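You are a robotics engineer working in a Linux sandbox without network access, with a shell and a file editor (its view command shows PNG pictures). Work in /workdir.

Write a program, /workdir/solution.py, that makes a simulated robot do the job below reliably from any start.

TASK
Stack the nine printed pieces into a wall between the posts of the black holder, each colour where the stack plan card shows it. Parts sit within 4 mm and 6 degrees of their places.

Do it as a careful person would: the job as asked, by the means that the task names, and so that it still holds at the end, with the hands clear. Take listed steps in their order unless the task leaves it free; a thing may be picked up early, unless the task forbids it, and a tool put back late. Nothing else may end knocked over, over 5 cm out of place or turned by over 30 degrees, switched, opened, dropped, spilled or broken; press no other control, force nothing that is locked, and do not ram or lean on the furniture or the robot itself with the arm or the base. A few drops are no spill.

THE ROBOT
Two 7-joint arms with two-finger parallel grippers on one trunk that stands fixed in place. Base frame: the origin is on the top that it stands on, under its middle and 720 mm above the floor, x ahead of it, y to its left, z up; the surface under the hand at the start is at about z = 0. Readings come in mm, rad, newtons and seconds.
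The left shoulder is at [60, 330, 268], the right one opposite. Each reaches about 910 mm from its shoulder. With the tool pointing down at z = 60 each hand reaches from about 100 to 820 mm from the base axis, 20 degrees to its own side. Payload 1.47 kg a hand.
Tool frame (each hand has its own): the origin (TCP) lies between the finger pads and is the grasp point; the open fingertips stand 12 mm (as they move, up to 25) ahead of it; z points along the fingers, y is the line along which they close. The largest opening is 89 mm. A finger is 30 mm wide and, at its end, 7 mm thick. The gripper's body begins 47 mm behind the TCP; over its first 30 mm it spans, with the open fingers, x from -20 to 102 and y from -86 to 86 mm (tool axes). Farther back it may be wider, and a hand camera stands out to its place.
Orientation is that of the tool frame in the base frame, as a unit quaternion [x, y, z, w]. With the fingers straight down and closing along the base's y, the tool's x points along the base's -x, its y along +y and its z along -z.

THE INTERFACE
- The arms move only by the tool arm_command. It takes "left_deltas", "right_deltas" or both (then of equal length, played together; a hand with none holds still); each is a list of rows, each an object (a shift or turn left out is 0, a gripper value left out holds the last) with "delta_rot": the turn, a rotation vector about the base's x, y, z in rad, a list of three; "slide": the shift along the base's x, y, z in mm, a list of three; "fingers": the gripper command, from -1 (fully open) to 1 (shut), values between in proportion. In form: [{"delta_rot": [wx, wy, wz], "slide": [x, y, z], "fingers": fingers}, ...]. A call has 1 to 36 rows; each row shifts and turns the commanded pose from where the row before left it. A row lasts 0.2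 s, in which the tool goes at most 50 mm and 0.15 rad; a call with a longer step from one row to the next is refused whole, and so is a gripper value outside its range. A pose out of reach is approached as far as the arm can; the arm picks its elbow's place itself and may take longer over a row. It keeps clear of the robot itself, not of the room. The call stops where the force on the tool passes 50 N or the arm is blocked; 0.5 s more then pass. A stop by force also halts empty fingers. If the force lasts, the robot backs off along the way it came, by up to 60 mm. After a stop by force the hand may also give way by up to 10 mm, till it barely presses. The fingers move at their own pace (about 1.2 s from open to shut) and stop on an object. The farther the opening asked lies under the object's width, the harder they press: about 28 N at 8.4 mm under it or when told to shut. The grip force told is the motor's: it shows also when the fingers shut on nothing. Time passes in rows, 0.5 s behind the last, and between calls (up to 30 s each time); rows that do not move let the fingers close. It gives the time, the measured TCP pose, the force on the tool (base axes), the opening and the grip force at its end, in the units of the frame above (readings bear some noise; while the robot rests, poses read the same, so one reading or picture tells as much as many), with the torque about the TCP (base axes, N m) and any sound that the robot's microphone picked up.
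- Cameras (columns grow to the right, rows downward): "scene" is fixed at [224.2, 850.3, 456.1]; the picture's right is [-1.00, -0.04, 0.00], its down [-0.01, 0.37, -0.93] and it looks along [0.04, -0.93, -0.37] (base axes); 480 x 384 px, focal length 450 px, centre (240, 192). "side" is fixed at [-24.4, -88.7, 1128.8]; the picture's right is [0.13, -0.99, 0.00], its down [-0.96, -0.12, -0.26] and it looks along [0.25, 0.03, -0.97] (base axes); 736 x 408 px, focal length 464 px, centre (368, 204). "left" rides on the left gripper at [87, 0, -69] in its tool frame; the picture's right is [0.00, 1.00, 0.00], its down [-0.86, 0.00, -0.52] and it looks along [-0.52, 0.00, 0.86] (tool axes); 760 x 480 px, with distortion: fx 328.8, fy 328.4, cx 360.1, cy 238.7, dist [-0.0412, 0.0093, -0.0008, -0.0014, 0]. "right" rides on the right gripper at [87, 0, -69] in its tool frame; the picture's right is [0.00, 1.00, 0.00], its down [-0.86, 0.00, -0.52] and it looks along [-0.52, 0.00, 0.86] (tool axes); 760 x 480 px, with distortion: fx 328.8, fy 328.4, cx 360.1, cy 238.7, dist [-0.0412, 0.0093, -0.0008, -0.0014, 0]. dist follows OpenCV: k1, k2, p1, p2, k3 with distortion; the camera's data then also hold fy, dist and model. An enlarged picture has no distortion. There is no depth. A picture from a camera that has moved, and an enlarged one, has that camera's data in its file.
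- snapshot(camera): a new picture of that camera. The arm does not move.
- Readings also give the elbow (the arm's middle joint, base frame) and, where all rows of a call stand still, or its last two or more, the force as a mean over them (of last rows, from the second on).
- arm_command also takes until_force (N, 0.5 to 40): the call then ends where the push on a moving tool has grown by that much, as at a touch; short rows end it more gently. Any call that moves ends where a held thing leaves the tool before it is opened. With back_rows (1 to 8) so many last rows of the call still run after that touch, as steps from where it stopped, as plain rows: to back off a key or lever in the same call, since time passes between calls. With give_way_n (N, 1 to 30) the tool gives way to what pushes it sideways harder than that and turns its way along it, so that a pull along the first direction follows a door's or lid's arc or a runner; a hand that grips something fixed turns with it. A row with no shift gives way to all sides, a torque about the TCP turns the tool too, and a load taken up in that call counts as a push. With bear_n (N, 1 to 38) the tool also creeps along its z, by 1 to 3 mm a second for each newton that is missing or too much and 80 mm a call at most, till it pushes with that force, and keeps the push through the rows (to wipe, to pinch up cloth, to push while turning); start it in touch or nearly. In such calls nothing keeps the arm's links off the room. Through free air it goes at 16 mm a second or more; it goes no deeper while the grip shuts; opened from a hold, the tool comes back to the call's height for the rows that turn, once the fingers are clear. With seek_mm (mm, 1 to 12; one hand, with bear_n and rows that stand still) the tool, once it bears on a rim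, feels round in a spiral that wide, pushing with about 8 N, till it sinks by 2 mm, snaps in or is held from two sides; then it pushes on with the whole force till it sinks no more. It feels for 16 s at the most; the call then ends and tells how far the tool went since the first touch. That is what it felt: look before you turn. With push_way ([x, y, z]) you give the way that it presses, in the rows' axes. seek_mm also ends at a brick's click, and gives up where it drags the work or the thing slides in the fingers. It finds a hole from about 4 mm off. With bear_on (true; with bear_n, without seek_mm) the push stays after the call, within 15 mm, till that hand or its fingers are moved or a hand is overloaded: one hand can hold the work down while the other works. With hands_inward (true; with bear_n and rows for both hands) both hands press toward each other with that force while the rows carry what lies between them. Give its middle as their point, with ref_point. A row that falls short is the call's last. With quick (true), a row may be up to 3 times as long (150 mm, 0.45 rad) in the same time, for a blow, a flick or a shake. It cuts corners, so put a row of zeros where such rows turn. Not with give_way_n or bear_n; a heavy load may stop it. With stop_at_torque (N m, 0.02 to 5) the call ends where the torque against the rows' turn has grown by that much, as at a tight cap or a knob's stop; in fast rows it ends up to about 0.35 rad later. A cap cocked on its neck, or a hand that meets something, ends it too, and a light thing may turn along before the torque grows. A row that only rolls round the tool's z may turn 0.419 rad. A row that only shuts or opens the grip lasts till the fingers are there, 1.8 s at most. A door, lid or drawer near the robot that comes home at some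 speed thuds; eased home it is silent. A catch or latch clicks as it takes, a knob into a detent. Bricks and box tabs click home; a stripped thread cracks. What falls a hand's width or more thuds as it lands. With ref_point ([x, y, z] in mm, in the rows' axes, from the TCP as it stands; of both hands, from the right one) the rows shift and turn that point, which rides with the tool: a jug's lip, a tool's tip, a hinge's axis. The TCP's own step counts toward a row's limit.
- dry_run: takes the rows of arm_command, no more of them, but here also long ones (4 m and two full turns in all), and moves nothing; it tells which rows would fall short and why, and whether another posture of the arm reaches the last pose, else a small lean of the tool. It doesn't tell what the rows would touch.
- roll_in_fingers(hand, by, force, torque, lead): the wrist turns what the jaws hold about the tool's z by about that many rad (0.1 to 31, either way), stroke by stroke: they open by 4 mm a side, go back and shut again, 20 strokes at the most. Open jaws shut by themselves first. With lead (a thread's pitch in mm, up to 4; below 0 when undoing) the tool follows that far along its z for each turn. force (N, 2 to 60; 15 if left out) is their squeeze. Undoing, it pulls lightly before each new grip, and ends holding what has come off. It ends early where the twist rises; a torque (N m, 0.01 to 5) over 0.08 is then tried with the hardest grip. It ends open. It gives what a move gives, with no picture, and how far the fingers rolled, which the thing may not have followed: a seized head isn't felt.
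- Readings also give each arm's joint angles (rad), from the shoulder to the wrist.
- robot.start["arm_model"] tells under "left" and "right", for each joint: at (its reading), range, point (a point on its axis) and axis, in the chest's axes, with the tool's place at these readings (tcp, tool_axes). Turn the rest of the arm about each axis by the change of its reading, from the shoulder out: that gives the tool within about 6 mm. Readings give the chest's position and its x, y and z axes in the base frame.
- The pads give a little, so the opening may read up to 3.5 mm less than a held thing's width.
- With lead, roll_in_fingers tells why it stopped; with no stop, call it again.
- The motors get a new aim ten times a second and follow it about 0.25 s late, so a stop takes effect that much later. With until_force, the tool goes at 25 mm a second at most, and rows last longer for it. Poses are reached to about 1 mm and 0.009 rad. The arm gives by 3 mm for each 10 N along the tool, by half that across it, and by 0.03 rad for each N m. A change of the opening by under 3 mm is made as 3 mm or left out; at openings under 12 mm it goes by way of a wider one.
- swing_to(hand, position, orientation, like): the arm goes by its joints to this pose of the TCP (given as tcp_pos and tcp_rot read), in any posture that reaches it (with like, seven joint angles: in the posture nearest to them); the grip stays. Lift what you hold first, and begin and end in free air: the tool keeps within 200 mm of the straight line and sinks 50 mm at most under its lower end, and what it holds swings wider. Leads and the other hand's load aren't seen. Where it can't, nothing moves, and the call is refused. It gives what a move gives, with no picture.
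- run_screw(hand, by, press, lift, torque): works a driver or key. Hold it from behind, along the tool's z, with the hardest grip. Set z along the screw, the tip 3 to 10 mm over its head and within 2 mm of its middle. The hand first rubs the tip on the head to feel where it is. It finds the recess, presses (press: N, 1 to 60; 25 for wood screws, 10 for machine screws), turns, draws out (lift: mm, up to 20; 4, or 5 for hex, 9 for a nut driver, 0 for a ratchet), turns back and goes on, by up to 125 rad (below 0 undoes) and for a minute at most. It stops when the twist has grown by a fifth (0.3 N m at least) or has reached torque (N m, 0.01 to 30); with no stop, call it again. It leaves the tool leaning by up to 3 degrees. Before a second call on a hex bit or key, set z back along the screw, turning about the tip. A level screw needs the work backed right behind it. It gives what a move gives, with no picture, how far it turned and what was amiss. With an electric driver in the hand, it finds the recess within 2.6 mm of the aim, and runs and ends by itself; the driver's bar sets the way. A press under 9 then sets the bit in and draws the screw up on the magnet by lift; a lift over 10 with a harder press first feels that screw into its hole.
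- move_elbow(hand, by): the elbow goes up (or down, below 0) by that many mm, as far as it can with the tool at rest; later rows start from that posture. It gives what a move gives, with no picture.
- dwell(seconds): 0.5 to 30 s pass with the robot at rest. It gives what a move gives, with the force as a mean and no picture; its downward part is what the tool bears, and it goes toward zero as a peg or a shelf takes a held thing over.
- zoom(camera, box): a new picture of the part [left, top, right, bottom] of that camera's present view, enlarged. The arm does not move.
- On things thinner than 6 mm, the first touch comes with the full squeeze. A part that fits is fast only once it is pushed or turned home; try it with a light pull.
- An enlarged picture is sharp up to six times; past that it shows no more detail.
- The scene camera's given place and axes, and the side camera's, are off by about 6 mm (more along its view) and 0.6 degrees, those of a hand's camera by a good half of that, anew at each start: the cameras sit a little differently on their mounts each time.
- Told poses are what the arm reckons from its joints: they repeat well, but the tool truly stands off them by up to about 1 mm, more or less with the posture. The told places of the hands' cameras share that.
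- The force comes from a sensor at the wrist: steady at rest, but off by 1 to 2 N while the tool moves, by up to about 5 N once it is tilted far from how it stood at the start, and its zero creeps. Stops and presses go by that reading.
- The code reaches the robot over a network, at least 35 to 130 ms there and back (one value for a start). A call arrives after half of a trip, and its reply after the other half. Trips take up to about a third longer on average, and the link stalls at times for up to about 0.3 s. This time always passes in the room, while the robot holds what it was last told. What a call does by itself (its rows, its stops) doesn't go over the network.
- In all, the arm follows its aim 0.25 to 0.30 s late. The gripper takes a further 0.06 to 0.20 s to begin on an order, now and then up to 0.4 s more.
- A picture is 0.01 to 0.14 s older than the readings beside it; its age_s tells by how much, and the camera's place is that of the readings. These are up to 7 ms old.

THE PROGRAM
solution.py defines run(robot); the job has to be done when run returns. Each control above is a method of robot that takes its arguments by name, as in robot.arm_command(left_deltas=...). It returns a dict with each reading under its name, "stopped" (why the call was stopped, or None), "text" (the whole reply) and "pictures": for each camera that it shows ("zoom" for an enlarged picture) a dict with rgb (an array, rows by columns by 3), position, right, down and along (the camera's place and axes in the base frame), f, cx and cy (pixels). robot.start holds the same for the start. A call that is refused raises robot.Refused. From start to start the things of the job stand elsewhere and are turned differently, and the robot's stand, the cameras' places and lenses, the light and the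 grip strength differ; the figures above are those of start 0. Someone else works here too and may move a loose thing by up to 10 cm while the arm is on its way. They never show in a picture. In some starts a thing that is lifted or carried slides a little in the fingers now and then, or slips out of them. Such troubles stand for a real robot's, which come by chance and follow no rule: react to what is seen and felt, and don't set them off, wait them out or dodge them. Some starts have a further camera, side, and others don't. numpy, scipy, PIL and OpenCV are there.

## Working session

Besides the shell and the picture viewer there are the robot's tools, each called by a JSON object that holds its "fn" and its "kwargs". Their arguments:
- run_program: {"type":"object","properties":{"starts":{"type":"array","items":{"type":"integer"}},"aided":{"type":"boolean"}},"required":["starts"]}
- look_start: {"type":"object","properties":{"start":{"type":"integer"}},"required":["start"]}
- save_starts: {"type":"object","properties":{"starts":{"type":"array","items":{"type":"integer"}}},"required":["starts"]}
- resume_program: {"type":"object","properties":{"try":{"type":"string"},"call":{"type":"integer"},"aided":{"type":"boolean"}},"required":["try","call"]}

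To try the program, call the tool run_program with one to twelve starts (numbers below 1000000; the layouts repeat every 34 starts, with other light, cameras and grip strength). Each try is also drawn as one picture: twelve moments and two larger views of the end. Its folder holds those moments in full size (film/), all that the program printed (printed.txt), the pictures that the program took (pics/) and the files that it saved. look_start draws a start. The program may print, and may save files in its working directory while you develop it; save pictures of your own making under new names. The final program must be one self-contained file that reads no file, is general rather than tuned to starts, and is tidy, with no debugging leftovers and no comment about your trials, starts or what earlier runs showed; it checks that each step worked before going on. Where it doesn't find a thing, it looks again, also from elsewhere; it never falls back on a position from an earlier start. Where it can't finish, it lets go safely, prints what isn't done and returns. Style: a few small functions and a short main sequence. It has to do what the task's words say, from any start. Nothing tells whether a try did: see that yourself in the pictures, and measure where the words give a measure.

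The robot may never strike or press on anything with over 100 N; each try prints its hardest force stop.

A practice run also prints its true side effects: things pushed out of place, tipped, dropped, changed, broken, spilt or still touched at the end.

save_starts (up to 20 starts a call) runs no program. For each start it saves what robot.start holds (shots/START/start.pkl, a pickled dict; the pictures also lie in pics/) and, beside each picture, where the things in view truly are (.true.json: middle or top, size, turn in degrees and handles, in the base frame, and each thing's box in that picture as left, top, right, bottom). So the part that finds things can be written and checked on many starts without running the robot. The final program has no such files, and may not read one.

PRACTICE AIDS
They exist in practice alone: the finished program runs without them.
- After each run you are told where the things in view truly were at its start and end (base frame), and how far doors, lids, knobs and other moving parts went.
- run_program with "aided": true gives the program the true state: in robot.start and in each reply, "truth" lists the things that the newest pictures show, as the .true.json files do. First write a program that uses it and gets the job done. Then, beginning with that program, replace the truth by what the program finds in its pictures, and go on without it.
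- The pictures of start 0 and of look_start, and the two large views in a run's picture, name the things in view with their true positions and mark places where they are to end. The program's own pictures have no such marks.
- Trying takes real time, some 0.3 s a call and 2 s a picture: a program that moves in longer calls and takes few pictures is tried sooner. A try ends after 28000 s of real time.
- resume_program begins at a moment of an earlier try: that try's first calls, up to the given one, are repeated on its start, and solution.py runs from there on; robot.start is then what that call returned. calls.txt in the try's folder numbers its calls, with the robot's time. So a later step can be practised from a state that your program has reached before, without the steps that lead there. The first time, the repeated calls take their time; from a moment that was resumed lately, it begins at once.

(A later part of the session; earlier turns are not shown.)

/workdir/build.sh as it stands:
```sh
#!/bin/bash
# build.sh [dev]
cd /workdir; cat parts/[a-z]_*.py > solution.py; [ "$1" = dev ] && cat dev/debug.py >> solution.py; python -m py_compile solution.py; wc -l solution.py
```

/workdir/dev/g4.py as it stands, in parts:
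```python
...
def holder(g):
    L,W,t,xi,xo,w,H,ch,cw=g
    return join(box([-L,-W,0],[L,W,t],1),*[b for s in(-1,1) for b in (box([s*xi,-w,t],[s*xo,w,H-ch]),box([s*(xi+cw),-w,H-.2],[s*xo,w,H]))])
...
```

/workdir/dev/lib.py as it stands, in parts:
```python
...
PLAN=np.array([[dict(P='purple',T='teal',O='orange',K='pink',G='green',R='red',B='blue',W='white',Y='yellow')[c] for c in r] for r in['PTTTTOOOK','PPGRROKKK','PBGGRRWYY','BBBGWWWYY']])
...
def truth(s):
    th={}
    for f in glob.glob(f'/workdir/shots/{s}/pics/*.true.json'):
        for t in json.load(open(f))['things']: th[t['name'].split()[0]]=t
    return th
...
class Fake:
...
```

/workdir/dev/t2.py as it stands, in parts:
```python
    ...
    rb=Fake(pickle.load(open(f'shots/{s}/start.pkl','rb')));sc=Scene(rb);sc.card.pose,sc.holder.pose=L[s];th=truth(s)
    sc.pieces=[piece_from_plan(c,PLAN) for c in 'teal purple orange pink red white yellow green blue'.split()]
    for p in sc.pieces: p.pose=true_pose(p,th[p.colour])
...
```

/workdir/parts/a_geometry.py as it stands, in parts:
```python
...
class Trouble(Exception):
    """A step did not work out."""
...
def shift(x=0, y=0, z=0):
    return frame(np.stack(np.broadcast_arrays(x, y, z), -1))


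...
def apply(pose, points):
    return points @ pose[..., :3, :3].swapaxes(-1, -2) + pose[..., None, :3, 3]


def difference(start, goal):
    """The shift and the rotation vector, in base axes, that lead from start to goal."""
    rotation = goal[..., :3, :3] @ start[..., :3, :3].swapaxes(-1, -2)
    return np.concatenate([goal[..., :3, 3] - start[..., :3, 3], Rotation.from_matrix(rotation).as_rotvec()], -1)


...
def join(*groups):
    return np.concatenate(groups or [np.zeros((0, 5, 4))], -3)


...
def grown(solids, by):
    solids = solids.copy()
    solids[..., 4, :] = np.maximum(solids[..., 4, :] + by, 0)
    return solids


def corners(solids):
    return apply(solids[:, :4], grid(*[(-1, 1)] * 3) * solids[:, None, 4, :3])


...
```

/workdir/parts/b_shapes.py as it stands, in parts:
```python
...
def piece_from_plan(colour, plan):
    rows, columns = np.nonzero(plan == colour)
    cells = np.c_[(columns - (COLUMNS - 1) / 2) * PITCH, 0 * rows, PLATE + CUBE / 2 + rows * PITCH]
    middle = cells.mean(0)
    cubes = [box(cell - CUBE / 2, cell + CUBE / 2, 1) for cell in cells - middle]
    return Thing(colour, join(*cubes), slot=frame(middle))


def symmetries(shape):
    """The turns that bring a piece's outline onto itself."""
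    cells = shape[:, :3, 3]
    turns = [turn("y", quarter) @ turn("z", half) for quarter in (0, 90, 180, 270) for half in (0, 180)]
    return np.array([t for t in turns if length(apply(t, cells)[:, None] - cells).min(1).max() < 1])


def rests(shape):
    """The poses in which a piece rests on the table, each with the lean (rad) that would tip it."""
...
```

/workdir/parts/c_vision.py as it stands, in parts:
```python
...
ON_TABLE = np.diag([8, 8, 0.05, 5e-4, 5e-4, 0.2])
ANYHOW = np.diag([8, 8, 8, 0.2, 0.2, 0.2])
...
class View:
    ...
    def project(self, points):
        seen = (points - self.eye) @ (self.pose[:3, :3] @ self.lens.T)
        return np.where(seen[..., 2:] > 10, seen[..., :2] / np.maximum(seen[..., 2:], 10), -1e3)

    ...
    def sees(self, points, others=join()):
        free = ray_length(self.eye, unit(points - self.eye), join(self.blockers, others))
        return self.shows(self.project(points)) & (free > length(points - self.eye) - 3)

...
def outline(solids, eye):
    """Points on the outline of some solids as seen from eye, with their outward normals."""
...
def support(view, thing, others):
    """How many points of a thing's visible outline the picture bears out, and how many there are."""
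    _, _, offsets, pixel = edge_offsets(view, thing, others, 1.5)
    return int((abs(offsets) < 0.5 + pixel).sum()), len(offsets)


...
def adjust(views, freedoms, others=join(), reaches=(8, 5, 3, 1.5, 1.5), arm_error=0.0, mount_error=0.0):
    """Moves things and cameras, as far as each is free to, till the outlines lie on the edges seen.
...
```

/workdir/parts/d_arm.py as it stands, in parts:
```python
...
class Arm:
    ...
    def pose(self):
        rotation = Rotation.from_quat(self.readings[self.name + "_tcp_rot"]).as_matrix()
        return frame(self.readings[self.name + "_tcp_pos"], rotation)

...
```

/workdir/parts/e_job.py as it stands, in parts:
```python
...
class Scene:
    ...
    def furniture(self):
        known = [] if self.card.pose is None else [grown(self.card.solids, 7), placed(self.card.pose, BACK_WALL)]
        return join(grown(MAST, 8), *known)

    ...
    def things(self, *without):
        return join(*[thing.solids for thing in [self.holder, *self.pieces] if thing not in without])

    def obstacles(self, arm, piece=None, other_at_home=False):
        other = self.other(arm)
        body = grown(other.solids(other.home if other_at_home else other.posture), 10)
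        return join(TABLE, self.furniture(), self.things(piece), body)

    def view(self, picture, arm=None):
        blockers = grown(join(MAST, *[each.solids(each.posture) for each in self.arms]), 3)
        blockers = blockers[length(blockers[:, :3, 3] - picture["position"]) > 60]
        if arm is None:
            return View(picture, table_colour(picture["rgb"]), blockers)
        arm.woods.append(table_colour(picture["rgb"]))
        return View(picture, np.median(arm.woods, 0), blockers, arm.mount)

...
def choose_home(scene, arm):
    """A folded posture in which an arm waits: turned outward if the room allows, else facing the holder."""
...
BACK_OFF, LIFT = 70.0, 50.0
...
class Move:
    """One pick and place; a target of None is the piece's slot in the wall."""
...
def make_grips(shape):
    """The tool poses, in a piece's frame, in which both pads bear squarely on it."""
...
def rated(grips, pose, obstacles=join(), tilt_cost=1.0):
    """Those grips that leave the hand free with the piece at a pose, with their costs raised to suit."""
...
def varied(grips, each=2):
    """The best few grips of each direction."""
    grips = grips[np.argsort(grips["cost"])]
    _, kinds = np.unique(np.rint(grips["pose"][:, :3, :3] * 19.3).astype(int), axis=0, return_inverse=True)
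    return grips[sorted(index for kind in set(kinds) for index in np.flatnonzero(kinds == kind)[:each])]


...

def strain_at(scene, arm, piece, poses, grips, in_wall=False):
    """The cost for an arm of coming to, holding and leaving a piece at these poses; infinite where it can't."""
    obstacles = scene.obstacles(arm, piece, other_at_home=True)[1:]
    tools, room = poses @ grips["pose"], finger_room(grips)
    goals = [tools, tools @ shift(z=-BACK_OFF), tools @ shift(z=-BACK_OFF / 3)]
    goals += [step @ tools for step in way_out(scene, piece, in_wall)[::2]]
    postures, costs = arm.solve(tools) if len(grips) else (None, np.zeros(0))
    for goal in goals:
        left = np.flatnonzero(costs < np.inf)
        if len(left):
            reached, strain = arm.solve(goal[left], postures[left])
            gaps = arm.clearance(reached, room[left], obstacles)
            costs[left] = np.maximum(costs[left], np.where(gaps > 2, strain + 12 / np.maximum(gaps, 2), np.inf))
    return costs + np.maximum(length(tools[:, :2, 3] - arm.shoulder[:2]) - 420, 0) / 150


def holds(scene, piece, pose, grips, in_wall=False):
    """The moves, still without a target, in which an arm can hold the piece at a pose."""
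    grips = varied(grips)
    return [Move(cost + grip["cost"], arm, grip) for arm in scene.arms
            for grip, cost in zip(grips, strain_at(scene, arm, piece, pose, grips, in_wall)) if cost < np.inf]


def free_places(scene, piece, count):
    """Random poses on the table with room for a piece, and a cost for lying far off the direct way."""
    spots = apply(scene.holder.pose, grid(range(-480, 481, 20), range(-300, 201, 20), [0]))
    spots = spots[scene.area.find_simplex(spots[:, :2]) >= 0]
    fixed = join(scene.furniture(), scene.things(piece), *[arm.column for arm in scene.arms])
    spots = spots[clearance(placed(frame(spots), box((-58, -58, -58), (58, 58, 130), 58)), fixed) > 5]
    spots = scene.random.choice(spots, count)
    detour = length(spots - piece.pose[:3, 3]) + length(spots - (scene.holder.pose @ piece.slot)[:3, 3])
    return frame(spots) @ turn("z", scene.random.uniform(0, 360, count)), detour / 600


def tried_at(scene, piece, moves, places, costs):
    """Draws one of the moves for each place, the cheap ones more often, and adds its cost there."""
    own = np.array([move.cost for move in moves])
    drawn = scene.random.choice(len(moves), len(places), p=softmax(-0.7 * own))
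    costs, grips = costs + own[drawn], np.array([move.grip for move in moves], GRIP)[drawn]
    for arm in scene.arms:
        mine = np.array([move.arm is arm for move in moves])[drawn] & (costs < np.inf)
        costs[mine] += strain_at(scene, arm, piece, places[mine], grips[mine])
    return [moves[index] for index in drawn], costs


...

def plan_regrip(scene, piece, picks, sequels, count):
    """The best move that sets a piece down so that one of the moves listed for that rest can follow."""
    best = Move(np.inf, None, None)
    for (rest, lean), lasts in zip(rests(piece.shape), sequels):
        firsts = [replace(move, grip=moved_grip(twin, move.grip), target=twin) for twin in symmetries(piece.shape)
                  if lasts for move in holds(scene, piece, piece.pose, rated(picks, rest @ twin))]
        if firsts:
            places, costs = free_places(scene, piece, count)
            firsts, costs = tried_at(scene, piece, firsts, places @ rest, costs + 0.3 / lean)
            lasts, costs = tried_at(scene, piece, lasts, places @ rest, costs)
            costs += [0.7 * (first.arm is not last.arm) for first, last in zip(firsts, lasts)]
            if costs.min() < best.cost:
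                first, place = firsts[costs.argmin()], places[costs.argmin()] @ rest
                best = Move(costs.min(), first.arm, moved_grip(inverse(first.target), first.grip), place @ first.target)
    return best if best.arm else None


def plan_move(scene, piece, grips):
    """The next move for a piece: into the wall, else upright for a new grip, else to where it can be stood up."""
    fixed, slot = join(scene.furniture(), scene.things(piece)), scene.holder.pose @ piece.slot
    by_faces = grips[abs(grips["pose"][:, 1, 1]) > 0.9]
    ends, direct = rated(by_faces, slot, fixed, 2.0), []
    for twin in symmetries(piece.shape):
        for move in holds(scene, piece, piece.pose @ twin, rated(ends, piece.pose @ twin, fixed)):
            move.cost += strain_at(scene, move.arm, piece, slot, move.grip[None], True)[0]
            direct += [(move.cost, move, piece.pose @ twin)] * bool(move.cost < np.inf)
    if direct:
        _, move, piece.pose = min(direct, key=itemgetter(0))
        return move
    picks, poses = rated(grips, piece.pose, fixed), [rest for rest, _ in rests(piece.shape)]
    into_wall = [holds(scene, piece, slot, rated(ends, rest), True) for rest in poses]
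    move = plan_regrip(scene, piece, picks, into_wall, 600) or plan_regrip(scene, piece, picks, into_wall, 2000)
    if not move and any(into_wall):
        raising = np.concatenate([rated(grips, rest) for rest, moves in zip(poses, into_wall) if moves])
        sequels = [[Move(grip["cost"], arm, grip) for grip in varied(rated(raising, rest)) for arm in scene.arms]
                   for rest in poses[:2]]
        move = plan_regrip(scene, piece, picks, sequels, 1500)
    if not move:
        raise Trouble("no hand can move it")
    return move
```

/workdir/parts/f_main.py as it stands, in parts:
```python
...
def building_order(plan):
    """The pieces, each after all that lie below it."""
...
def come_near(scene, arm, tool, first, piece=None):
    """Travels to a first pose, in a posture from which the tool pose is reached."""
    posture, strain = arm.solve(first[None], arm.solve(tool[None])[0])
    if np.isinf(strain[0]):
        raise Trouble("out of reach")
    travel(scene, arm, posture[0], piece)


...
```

View /workdir/dev/m.png

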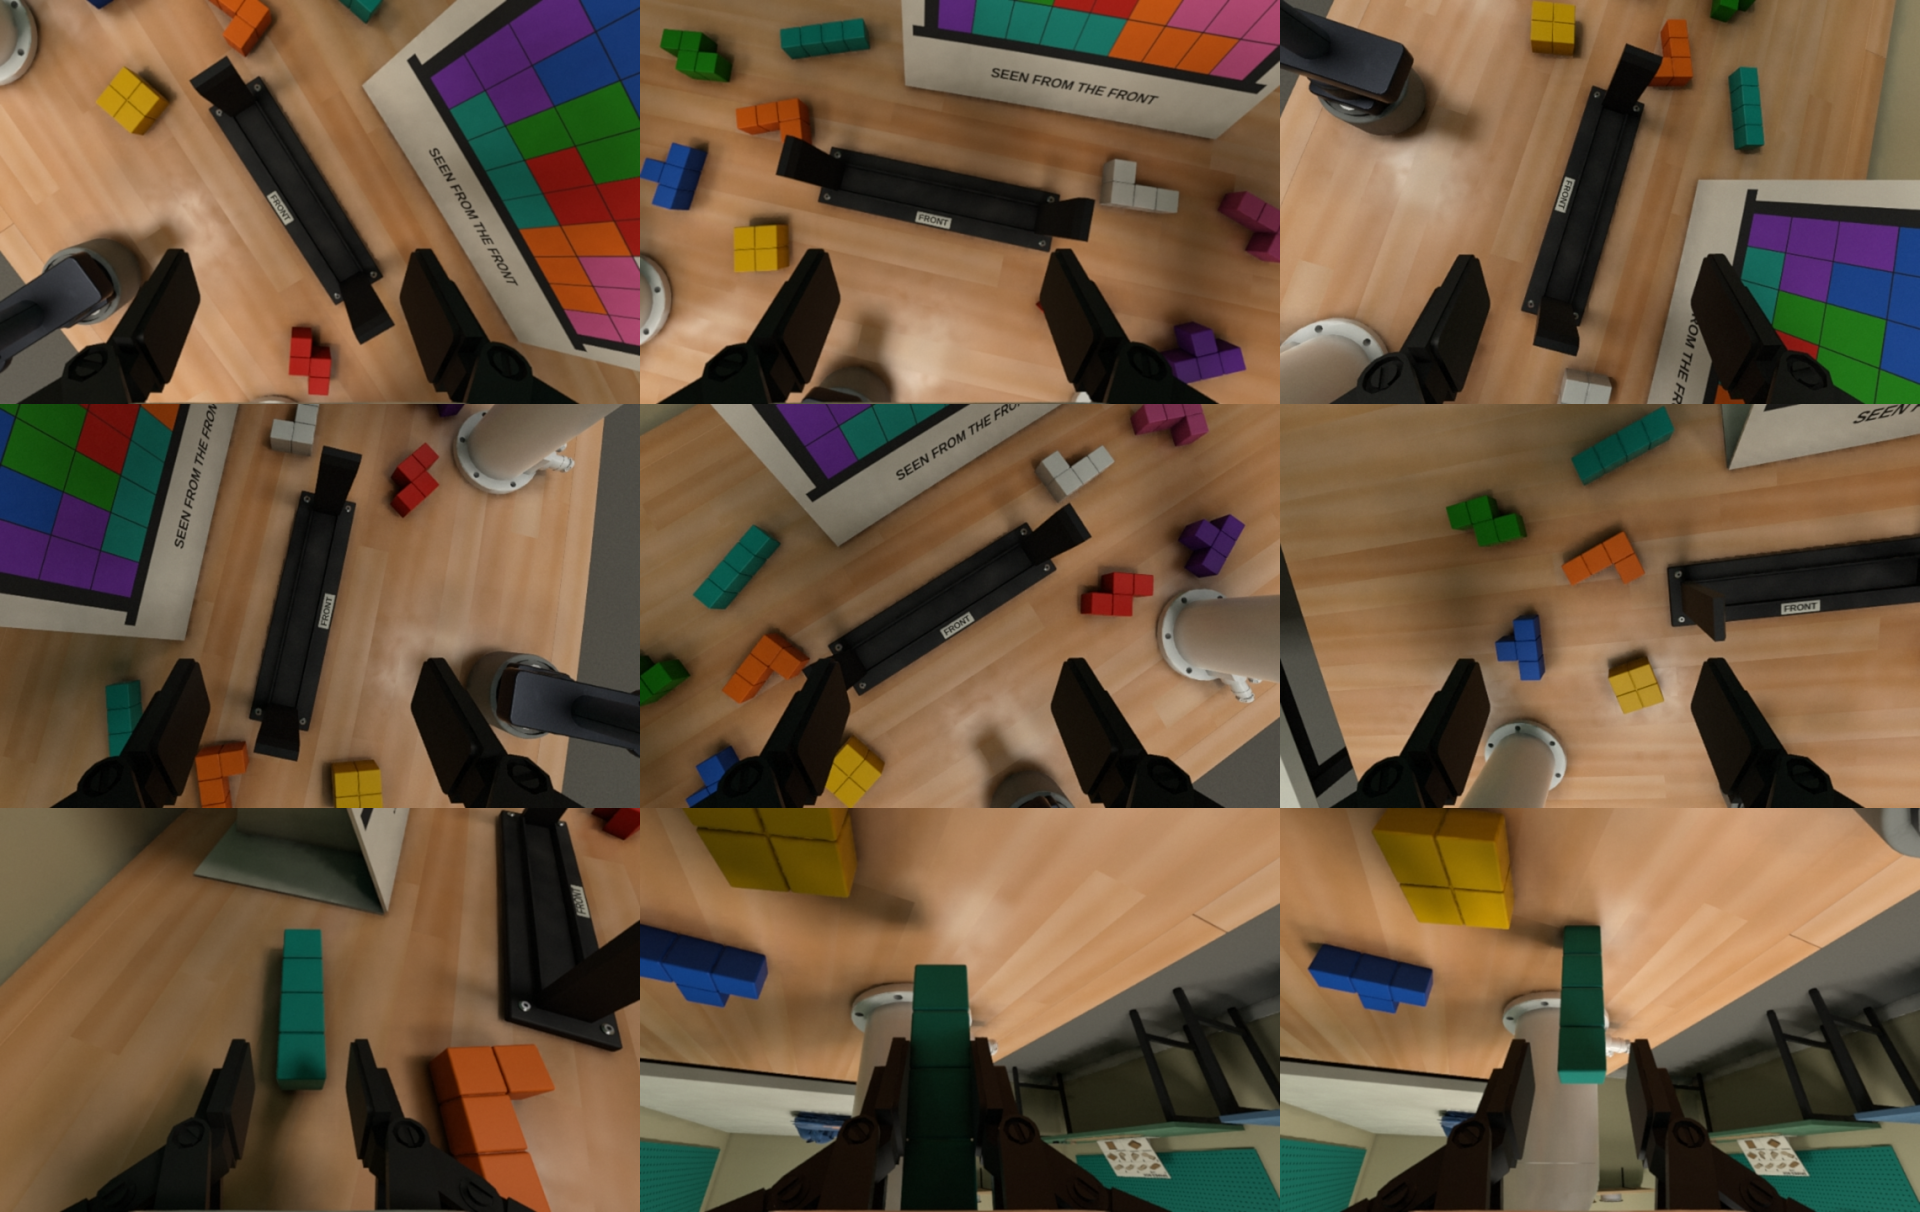

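```bash
cd /workdir; cat >> dev/lib.py <<'E'
def D(a,b):
    g=difference(a,b);return np.r_[g[:3],np.degrees(g[3:])]
class Log:
    def __init__(s,n):
        s.dir=glob.glob(f'/workdir/runs/{int(n):03d}_*')[0];s.L=pickle.load(open(s.dir+'/log.pkl','rb'))
        s.sc=Scene(Fake(pickle.load(open('/workdir/shots/0/start.pkl','rb'))));s.sc.pieces=building_order(PLAN);s.P={p.colour:p for p in s.sc.pieces}
    def at(s,i):
        e=s.L[i];sc=s.sc;sc.arms[0].readings.update(e['readings']);arm=s.arm=sc.arms[e['arm']=='right'];arm.mount=e['mount'];arm.woods=[e['wood']]*9
        sc.card.pose,sc.holder.pose=e['card'],e['holder']
        for c,(T,se) in e['pieces'].items(): s.P[c].pose,s.P[c].seated=T,se
        s.piece=s.P.get(e['piece']);s.e=e
        if e['hold'] is not None: s.piece.pose=arm.pose@e['hold']
        s.pic=dict(e['pic'],rgb=cv2.imdecode(e['pic']['rgb'],1));s.truth={t['name'].split()[0]:t for t in e['truth'] or []}
        return sc.view(s.pic,arm)
def draw(v,things,k=2,gamma=.6,crop=None,others=join()):
    im=cv2.resize((255*np.clip(v.rgb[...,::-1]/255,0,1)**gamma).astype('u1'),None,fx=k,fy=k,interpolation=cv2.INTER_CUBIC)
    for t in things:
        if t.pose is None: continue
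        pts,n=outline(t.solids,v.eye);ok=v.sees(pts,join(others,*[o.solids for o in things if o is not t]))
        for u in (v.project(pts[ok])+.5)*k-.5: cv2.circle(im,tuple(np.rint(u*8).astype(int).tolist()),10,(255,255,255) if t.colour!='white' else (0,0,255),-1,cv2.LINE_AA,3)
    return im if crop is None else im[int(crop[1]*k):int(crop[3]*k),int(crop[0]*k):int(crop[2]*k)]
def sheet(ims,cols,f='/workdir/dev/m.png'):
    h=max(i.shape[0] for i in ims);w=max(i.shape[1] for i in ims);ims=[np.pad(i,((0,h-i.shape[0]),(0,w-i.shape[1]),(0,0))) for i in ims]
    while len(ims)%cols: ims.append(0*ims[0])
    cv2.imwrite(f,np.vstack([np.hstack(ims[i:i+cols]) for i in range(0,len(ims),cols)]))
def centre(p):
    cc=corners(p.shape).reshape(-1,3);return apply(p.pose,(cc.min(0)+cc.max(0))[None]/2)[0]
E
cat > dev/t4.py <<'E'
from lib import *
np.set_printoptions(precision=2)
g=Log(7);ims=[]
for i in(7,8,9):
    v=g.at(i);ims.append(draw(v,g.sc.pieces+[g.sc.holder],3,crop=(260,120,460,480)))
    p=g.piece;T=p.pose
    print(i,g.truth.get('teal'),centre(p))
    for F in(ON_TABLE,ANYHOW):
        p.pose=T;adjust([v],{p:F});print('   ',centre(p),D(T,p.pose),support(v,p,join()))
v=g.at(7)
for p in g.sc.pieces: print(p.colour,centre(p)-truth(0)[p.colour]['centre'])
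sheet(ims,3)
E
python dev/t4.py
```

```text
7 {'name': 'teal straight piece', 'centre': [460.0, 143.0, 14.0], 'size': [111.0, 27.0, 27.0], 'yaw': -71.0, 'tilt': 0, 'foot_top_z': [0.0, 27.0]} [460.89 143.98  13.49]
    [459.72 142.62  13.49] [-1.17 -1.36 -0.    0.   -0.    0.1 ] (61, 78)
    [458.8  142.27  13.67] [-2.09 -1.71  0.18 -1.33  4.78  0.12] (68, 78)
8 {'name': 'teal straight piece', 'centre': [82.0, 193.0, 104.0], 'size': [111.0, 27.0, 27.0], 'yaw': -55.0, 'tilt': 89, 'foot_top_z': [48.0, 160.0]} [ 82.02 190.72 105.43]
    [ 80.95 189.45 105.43] [-1.07 -1.28 -0.    0.   -0.    5.06] (22, 22)
    [ 80.2  190.51 104.93] [-1.82 -0.22 -0.5  -0.84 -0.63  5.39] (24, 24)
9 {'name': 'teal straight piece', 'centre': [83.0, 190.0, 56.0], 'size': [111.0, 27.0, 27.0], 'yaw': 112.0, 'tilt': 90, 'foot_top_z': [0.0, 111.0]} [ 82.08 190.14  55.36]
    [ 80.67 191.16  55.36] [-1.41  1.02  0.01  0.   -0.01  2.77] (75, 80)
    [ 81.22 191.09  55.61] [-0.86  0.95  0.25  0.21 -0.29  0.57] (74, 78)
teal [ 0.89  0.98 -0.51]
orange [ 0.45  0.68 -0.5 ]
pink [ 0.37 -0.49 -0.5 ]
purple [-0.5  -0.06 -0.5 ]
red [ 0.21  0.07 -0.51]
green [ 0.31  1.49 -0.51]
yellow [ 2.53  0.06 13.5 ]
blue [-0.37  0.97 -0.51]
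white [ 0.17 -0.54 -0.51]
```

View /workdir/dev/m.png

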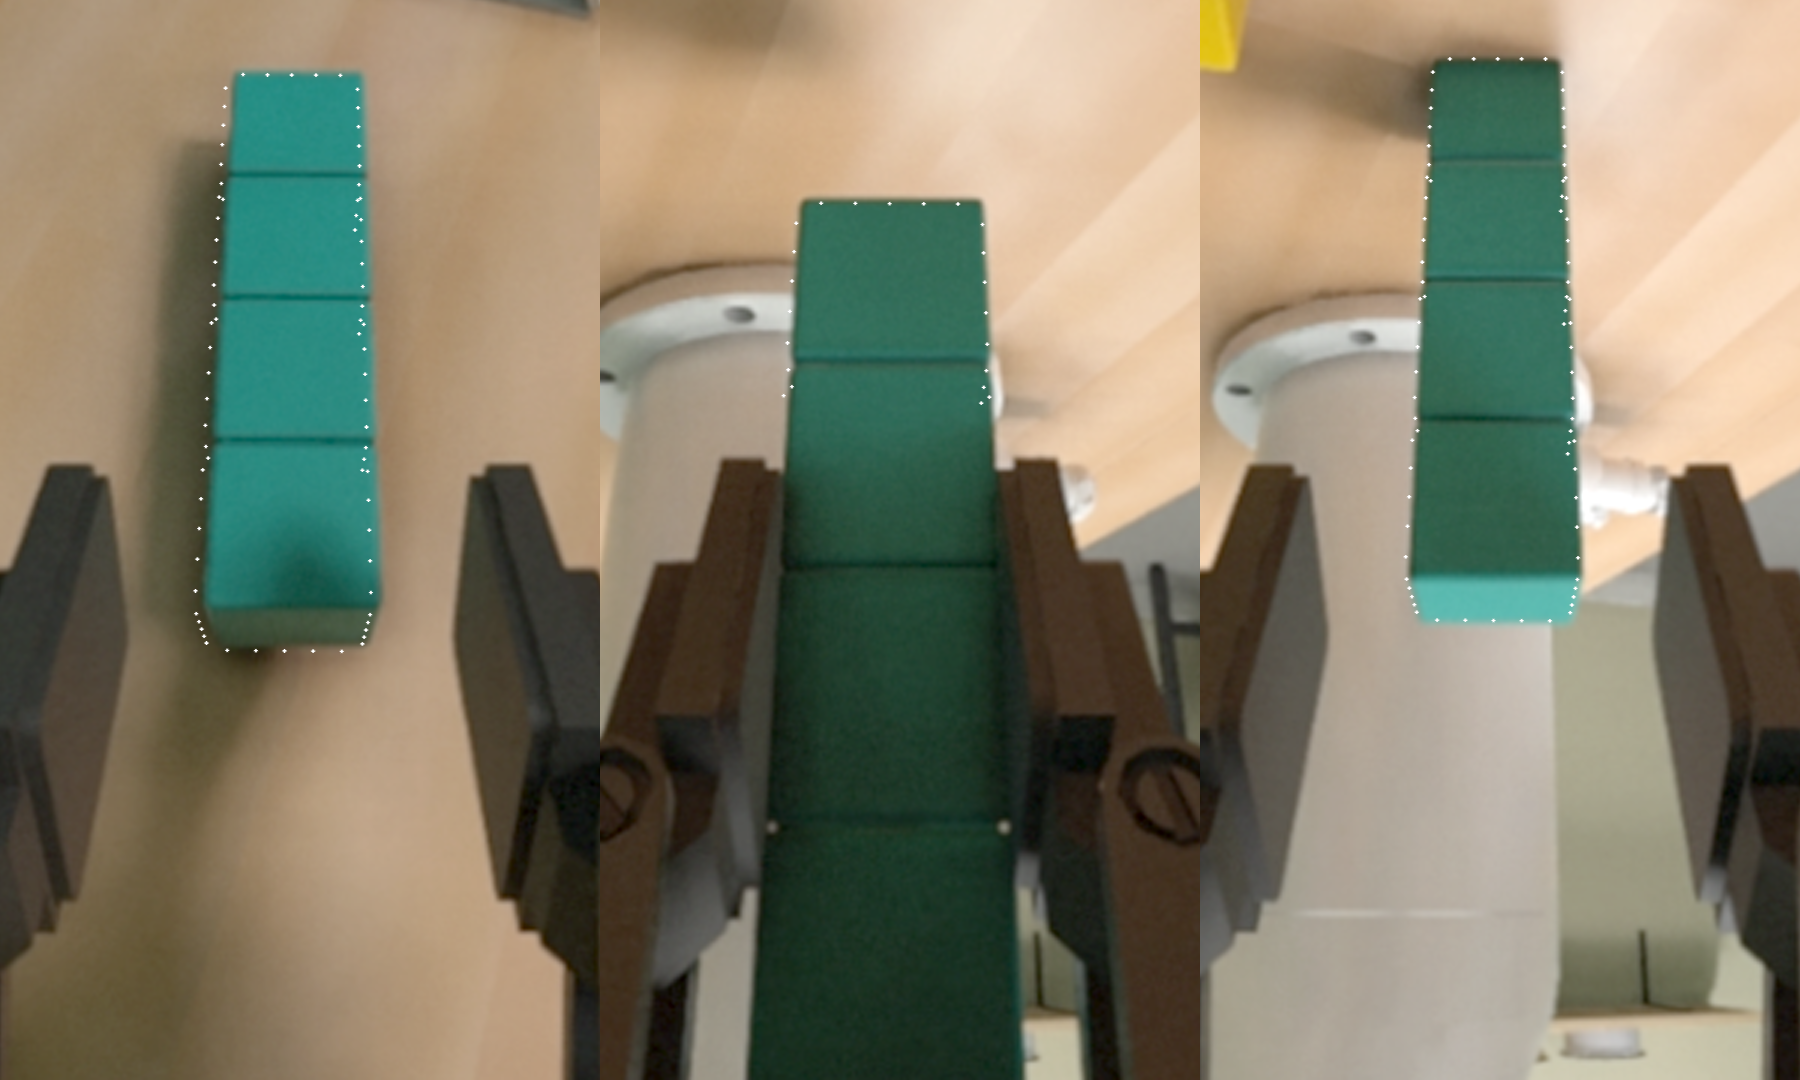

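```bash
cd /workdir; cat > dev/t5.py <<'E'
from lib import *
np.set_printoptions(precision=2)
g=Log(7);v=g.at(9);sc=g.sc;p=g.piece
for a in sc.arms: a.home=choose_home(sc,a)
feet = corners(join(sc.things(), sc.card.solids)).reshape(-1, 3)[:, :2]
sc.area = Delaunay(np.vstack([feet, *[arm.shoulder[:2] for arm in sc.arms]]))
G=make_grips(p.shape);m=plan_move(sc,p,G);print(m.cost,m.grip['cost'],(p.pose@m.grip['pose']))
tool=p.pose@m.grip['pose']
print(strain_at(sc,m.arm,p,p.pose,m.grip[None]),strain_at(sc,m.arm,p,sc.holder.pose@p.slot,m.grip[None],True))
try: come_near(sc,m.arm,tool,tool@shift(z=-70))
except Trouble as e: print(e)
v=g.at(7)
fixed=join(sc.furniture(), sc.things(p));picks=rated(G,p.pose,fixed);slot=sc.holder.pose@p.slot
ends=rated(G[abs(G["pose"][:, 1, 1]) > 0.9],slot,fixed,2.)
for rest,lean in rests(p.shape):
    print(lean,np.sort([m.cost for m in holds(sc,p,slot,rated(ends,rest),True)])[:8],np.sort([m.cost for m in holds(sc,p,p.pose,rated(picks,rest))])[:8])
pl,c=free_places(sc,p,600);print(len(np.unique(pl[:,:2,3],axis=0)))
for k in range(5): m=plan_move(sc,p,G);print(m.cost,m.target[:3,3])
E
python dev/t5.py
```

```text
11.521639465448324 7.081179668165127 [[ -0.46  -0.39   0.8   58.11]
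 [ -0.19   0.92   0.33 180.13]
 [ -0.87   0.    -0.5   70.36]
 [  0.     0.     0.     1.  ]]
[0.94] [3.5]
    left [ 1.24 -0.38  0.04  2.69  0.06  1.35  0.07] [102.41 144.01 135.4 ] {'things': 16}
    left [ 2.31  0.11  0.04  2.51 -0.34  1.53 -0.19] [  2.17 156.76 105.36] {'table': 11}
the left arm has no free way
1.0 [] [3.26 3.29 3.59 3.69 3.99 3.99 4.1  4.15]
1.0 [] []
1.3321870042866957 [5.42 5.43 5.44 5.44 6.45 6.5  6.52 6.57] []
0.23860932250820097 [] [5.72 5.87 6.31 6.51 6.77 6.93 7.28 8.02]
1.3321870042866957 [] []
0.23860932250820097 [10.59 10.9  11.07 11.57 12.87 13.02] []
75
23.407082139240238 [242.07 210.23  55.53]
21.750979841763765 [ 62.08 190.13  55.34]
23.414153499871958 [ 102.29 -189.85   55.29]
23.13850889162854 [ 82.08 190.14  55.36]
22.57034042347652 [ 82.08 190.14  55.36]
```

```bash
cd /workdir; python - <<'E'
p='parts/e_job.py';s=open(p).read()
s=s.replace("goals = [tools, tools @ shift(z=-BACK_OFF), tools @ shift(z=-BACK_OFF / 3)]","goals = [tools, tools @ shift(z=-BACK_OFF), tools @ shift(z=-BACK_OFF / 3), shift(z=100) @ tools @ shift(z=-BACK_OFF)]")
a=s.index('def plan_move')
s=s[:a]+'''def plan_direct(scene, piece, ends, fixed):
    """The best move that takes a piece, as it stands, into the wall with one of the given grips."""
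    slot, options = scene.holder.pose @ piece.slot, []
    for pose in piece.pose @ symmetries(piece.shape):
        for move in holds(scene, piece, pose, rated(ends, pose, fixed)):
            move.cost += strain_at(scene, move.arm, piece, slot, move.grip[None], True)[0]
            if move.cost < np.inf:
                options.append((move.cost, move, pose))
    if not options:
        return None
    _, move, piece.pose = min(options, key=itemgetter(0))
    return move


def plan_move(scene, piece, grips):
    """The next move for a piece: into the wall, else to where it is one or two new grips away from it."""
    fixed, slot = join(scene.furniture(), scene.things(piece)), scene.holder.pose @ piece.slot
    poses = [rest for rest, _ in rests(piece.shape)]
    ends = rated(grips[abs(grips["pose"][:, 1, 1]) > 0.9], slot, fixed, 2.0)
    into_wall = [holds(scene, piece, slot, rated(ends, rest, tilt_cost=0.5), True) for rest in poses]
    if not any(into_wall):
        raise Trouble("no hand can reach its slot")
    best = min(sum(into_wall, []), key=lambda move: move.cost)
    into_wall = [[move for move in moves if move.grip["cost"] < best.grip["cost"] + 3] for moves in into_wall]
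    picks = rated(grips, piece.pose, fixed)
    move = (plan_direct(scene, piece, ends[ends["cost"] < best.grip["cost"] + 3], fixed)
            or plan_regrip(scene, piece, picks, into_wall))
    if not move:
        leading = np.concatenate([rated(grips, rest) for rest, moves in zip(poses, into_wall) if moves])
        move = plan_regrip(scene, piece, picks, [
            [Move(grip["cost"], arm, grip) for grip in varied(rated(leading, rest)) for arm in scene.arms] for rest in poses])
    if not move:
        raise Trouble("no hand can move it")
    return move
'''
s=s.replace("def plan_regrip(scene, piece, picks, sequels, count):","def plan_regrip(scene, piece, picks, sequels):").replace("free_places(scene, piece, count)\n","free_places(scene, piece)\n").replace("def free_places(scene, piece, count):","def free_places(scene, piece, count=1000):")
open(p,'w').write(s)
p='dev/t2.py';s=open(p).read()
s=s.replace("[piece_from_plan(c,PLAN) for c in 'teal purple orange pink red white yellow green blue'.split()]","building_order(PLAN)");open(p,'w').write(s)
E
(python dev/t2.py 0 3 7 20 & python dev/t2.py 1 4 31 10 > /tmp/b.txt; wait; cat /tmp/b.txt)
```

```text
0 14/25s 79  te:l45/45R45/45 or:l30/60R60/30 pi:r45/45R60/30 pu:r30/60R0/0 re:r45/45R0/0 gr:l45/60L45/0 ye:r30/60R0/0 bl:l30/60L60/30 wh:r45/45R45/45
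3 19/30s 78  te:l30/60L60/30 or:l30/60L60/30 pi:r0/0r45/45L60/30 pu:l15/15l30/60L0/0 re:r0/0r45/45R0/0 gr:l60/52L30/15 ye:l30/60L0/0 bl:l45/45L45/45 wh:r30/60L45/45
    left [ 0.9  0.3 -0.   2.1  0.2  1.6 -0.9] [191.7  80.1 113.6] {}
    left [ 2.  -0.3  0.2  2.8 -0.6  1.2 -0.5] [ 53.6 120.6 102.9] {'mast': 16}
7 19/37s 72  te:l30/60R60/30 or:l30/60R60/30 pi:r30/30r45/45R45/45 pu:r30/60R0/0 re:r45/45R0/0 gr:r60/30R60/30 ye:r45/45R0/0 bl:l60/52L45/0!!the left arm has no free way wh:r0/0r30/60R60/30
    left [-1.6 -0.4  0.   2.1  0.   1.4  0. ] [ 49.4 689.2 326. ] {}
    left [ 1.5  0.1  0.   2.3  0.   0.8 -0.3] [  71.7 -119.5  132.5] {'other': 8}
20 18/31s 70  te:l45/45L45/45 or:l45/45L0/0 pi:r30/60L45/45 pu:r15/15r45/45L0/0!!the left arm has no free way re:r0/0r45/45R0/0 gr:l60/30L60/30 ye:l45/45L0/0 bl:l60/30L45/45 wh:r30/60L60/30
1 16/27s 74  te:l30/60L60/30 or:l45/45L0/0 pi:r30/60R60/30 pu:r45/45R0/0 re:r45/60R45/0 gr:l45/60L45/0 ye:r30/60R0/0 bl:l45/45L60/30 wh:r30/60R60/30
4 18/32s 74  te:l30/60L60/30 or:l45/45L0/0 pi:r60/30L60/30 pu:r30/60L0/0 re:l45/45L15/15 gr:l45/60L30/15 ye:l30/60L0/0 bl:l45/45L45/45 wh:l45/45L45/45
31 17/28s 68  te:l30/60L60/30 or:l0/0l30/60L0/0 pi:l45/45L45/45 pu:l45/60L45/0 re:l45/45L0/0 gr:l60/52L30/15 ye:l30/60L0/0 bl:l45/45L60/30 wh:l45/45L60/30
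10 19/28s 76  te:l45/45L60/30 or:l0/0l30/60L0/0 pi:r60/30R60/30 pu:l45/45L15/15 re:l30/60L0/0 gr:l60/30L60/30 ye:l30/60L0/0 bl:l30/60L45/45 wh:l45/45L45/45
```

```bash
cd /workdir; python - <<'E'
p='parts/e_job.py';s=open(p).read()
s=s.replace("def strain_at(scene, arm, piece, poses, grips, in_wall=False):","def strain_at(scene, arm, piece, poses, grips, in_wall=False, margin=0):")
s=s.replace("obstacles = scene.obstacles(arm, piece, other_at_home=True)[1:]","obstacles = grown(scene.obstacles(arm, piece, other_at_home=True)[1:], margin)")
s=s.replace("places[mine], grips[mine])","places[mine], grips[mine], margin=15)")
s=s.replace("rated(ends, rest, tilt_cost=0.5)","rated(ends, rest)")
s=s.replace('''    best = min(sum(into_wall, []), key=lambda move: move.cost)
    into_wall = [[move for move in moves if move.grip["cost"] < best.grip["cost"] + 3] for moves in into_wall]
''','''    limit = min(move.cost for moves in into_wall for move in moves) + 4
    into_wall = [[move for move in moves if move.cost < limit] for moves in into_wall]
''')
s=s.replace('''    move = (plan_direct(scene, piece, ends[ends["cost"] < best.grip["cost"] + 3], fixed)
            or plan_regrip(scene, piece, picks, into_wall))''','''    move = plan_direct(scene, piece, ends, fixed, limit + 1) or plan_regrip(scene, piece, picks, into_wall)''')
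s=s.replace("def plan_direct(scene, piece, ends, fixed):","def plan_direct(scene, piece, ends, fixed, limit):")
s=s.replace('''            move.cost += strain_at(scene, move.arm, piece, slot, move.grip[None], True)[0]
            if move.cost < np.inf:
                options.append((move.cost, move, pose))''','''            strain = strain_at(scene, move.arm, piece, slot, move.grip[None], True)[0]
            if move.grip["cost"] + strain < limit:
                options.append((move.cost + strain, move, pose))''')
open(p,'w').write(s)
E
(python dev/t2.py 0 7 & python dev/t2.py 1 20 > /tmp/b.txt; wait; cat /tmp/b.txt); ./build.sh dev
```

```text
0 17/27s 79  te:l45/45l0/0l45/45L0/0 or:l45/45R60/30 pi:r45/45R45/45 pu:r30/60R0/0 re:r45/45R0/0 gr:l60/52L45/0 ye:l45/45L0/0 bl:l45/45L45/45 wh:r45/45R45/45
7 17/26s 76  te:r30/60r45/45R0/0 or:l30/60R60/30 pi:r15/15r30/60R45/45 pu:r30/60R0/0 re:r45/45R0/0 gr:r60/30R60/30 ye:r45/45R0/0 bl:l60/30R60/30 wh:r0/0r45/45R60/30
1 17/27s 79  te:l30/60r60/30R0/0 or:l45/45L0/0 pi:r30/60R60/30 pu:r45/45R0/0 re:r45/60R45/0 gr:l45/60L45/0 ye:r30/60R0/0 bl:l45/45L45/45 wh:r30/60R45/45
20 19/29s 72  te:l45/45l45/45L0/0 or:l45/45L0/0 pi:l45/45L45/45 pu:r15/15r60/30R15/15 re:l0/0l45/45L0/0 gr:l45/60L30/15 ye:l45/45L0/0 bl:l45/60L30/15 wh:l30/60L45/45
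1195 solution.py
```

{"fn": "run_program", "kwargs": {"starts": [0,4], "aided": true}}

```text
start 0: the program ran to its end; ended at 306 s after 176 calls; force stops 0; side effects: none; picture: runs/008_start0/film.png
truly, at the start (base frame, mm): teal straight piece middle [460.0, 143.0, 14.0], turned -71.0 degrees; purple t-shaped piece middle [166.0, -403.0, 14.0], turned 24.0 degrees; orange l-shaped piece middle [328.0, 180.0, 14.0], turned 111.0 degrees; pink l-shaped piece middle [330.0, -452.0, 14.0], turned -109.0 degrees; red zigzag piece middle [174.0, -249.0, 14.0], turned -126.0 degrees; green zigzag piece middle [404.0, 315.0, 14.0], turned 5.0 degrees; blue t-shaped piece middle [238.0, 303.0, 14.0], turned 177.0 degrees; white l-shaped piece middle [349.0, -296.0, 14.0], turned 94.0 degrees; yellow square piece middle [173.0, 156.0, 14.0], turned 16.0 degrees; stack plan card middle [525.0, -181.0, 133.0], turned -88.0 degrees
truly, at the end (base frame, mm): teal straight piece middle [281.0, -7.0, 22.0], turned -90.0 degrees; purple t-shaped piece middle [159.0, -407.0, 14.0], turned 20.0 degrees; orange l-shaped piece middle [282.0, -105.0, 36.0], turned -90.0 degrees; pink l-shaped piece middle [283.0, -133.0, 36.0], turned -90.0 degrees; red zigzag piece middle [174.0, -249.0, 14.0], turned -126.0 degrees; green zigzag piece middle [404.0, 315.0, 14.0], turned 5.0 degrees; blue t-shaped piece middle [238.0, 303.0, 14.0], turned 177.0 degrees; white l-shaped piece middle [349.0, -296.0, 14.0], turned 94.0 degrees; yellow square piece middle [173.0, 156.0, 14.0], turned 16.0 degrees; stack plan card middle [525.0, -181.0, 133.0], turned -88.0 degrees
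teal piece: it is not where it was
purple piece: swing_to was refused: it found no way there; nothing moved
purple piece: the right arm has no free way
purple piece: the right arm has no free way
purple piece: the right arm has no free way
purple piece: the right arm has no free way
purple piece: the right arm has no free way
Not done: the purple piece could not be stacked
Traceback (most recent call last):
  File "solution.py", line 1192, in run
    try: _run(robot)
         ~~~~^^^^^^^
  File "solution.py", line 1147, in run
    travel(scene, arm, arm.home)
    ~~~~~~^^^^^^^^^^^^^^^^^^^^^^
  File "solution.py", line 737, in travel
    for posture in find_way(scene, arm, goal, carried, piece):
                   ~~~~~~~~^^^^^^^^^^^^^^^^^^^^^^^^^^^^^^^^^^
  File "solution.py", line 726, in find_way
    raise Trouble(f"the {arm.name} arm has no free way")
<run_path>.Trouble: the right arm has no free way
real 348 s, cpu 62 s, 41 pictures

start 4: the program ran to its end; ended at 481 s after 263 calls; force stops 0; side effects: none; picture: runs/008_start4/film.png
truly, at the start (base frame, mm): teal straight piece middle [436.0, 413.0, 14.0], turned -64.0 degrees; purple t-shaped piece middle [228.0, -118.0, 14.0], turned 24.0 degrees; orange l-shaped piece middle [373.0, 543.0, 14.0], turned 65.0 degrees; pink l-shaped piece middle [473.0, 5.0, 14.0], turned 97.0 degrees; red zigzag piece middle [130.0, 183.0, 14.0], turned -65.0 degrees; green zigzag piece middle [405.0, 697.0, 14.0], turned -128.0 degrees; blue t-shaped piece middle [138.0, 644.0, 14.0], turned -154.0 degrees; white l-shaped piece middle [360.0, 63.0, 14.0], turned 18.0 degrees; yellow square piece middle [205.0, 520.0, 14.0], turned -90.0 degrees
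truly, at the end (base frame, mm): teal straight piece middle [333.0, 342.0, 22.0], turned -90.0 degrees; purple t-shaped piece middle [333.0, 398.0, 50.0], turned -90.0 degrees; orange l-shaped piece middle [333.0, 241.0, 38.0], turned -89.0 degrees; pink l-shaped piece middle [417.0, 264.0, 14.0], turned -56.0 degrees; red zigzag piece middle [330.0, 300.0, 67.0], turned 90.0 degrees; green zigzag piece middle [375.0, 602.0, 29.0], turned -16.0 degrees; blue t-shaped piece middle [138.0, 644.0, 14.0], turned -154.0 degrees; white l-shaped piece middle [360.0, 63.0, 14.0], turned 18.0 degrees; yellow square piece middle [205.0, 520.0, 14.0], turned -90.0 degrees
red piece: swing_to was refused: it found no way there; nothing moved
red piece: it is not where it was
green piece: it is not where it was
green piece: it is not where it was
green piece: it is not where it was
green piece: it is not where it was
green piece: it is not where it was
Not done: the green piece could not be stacked
real 513 s, cpu 61 s, 68 pictures
```

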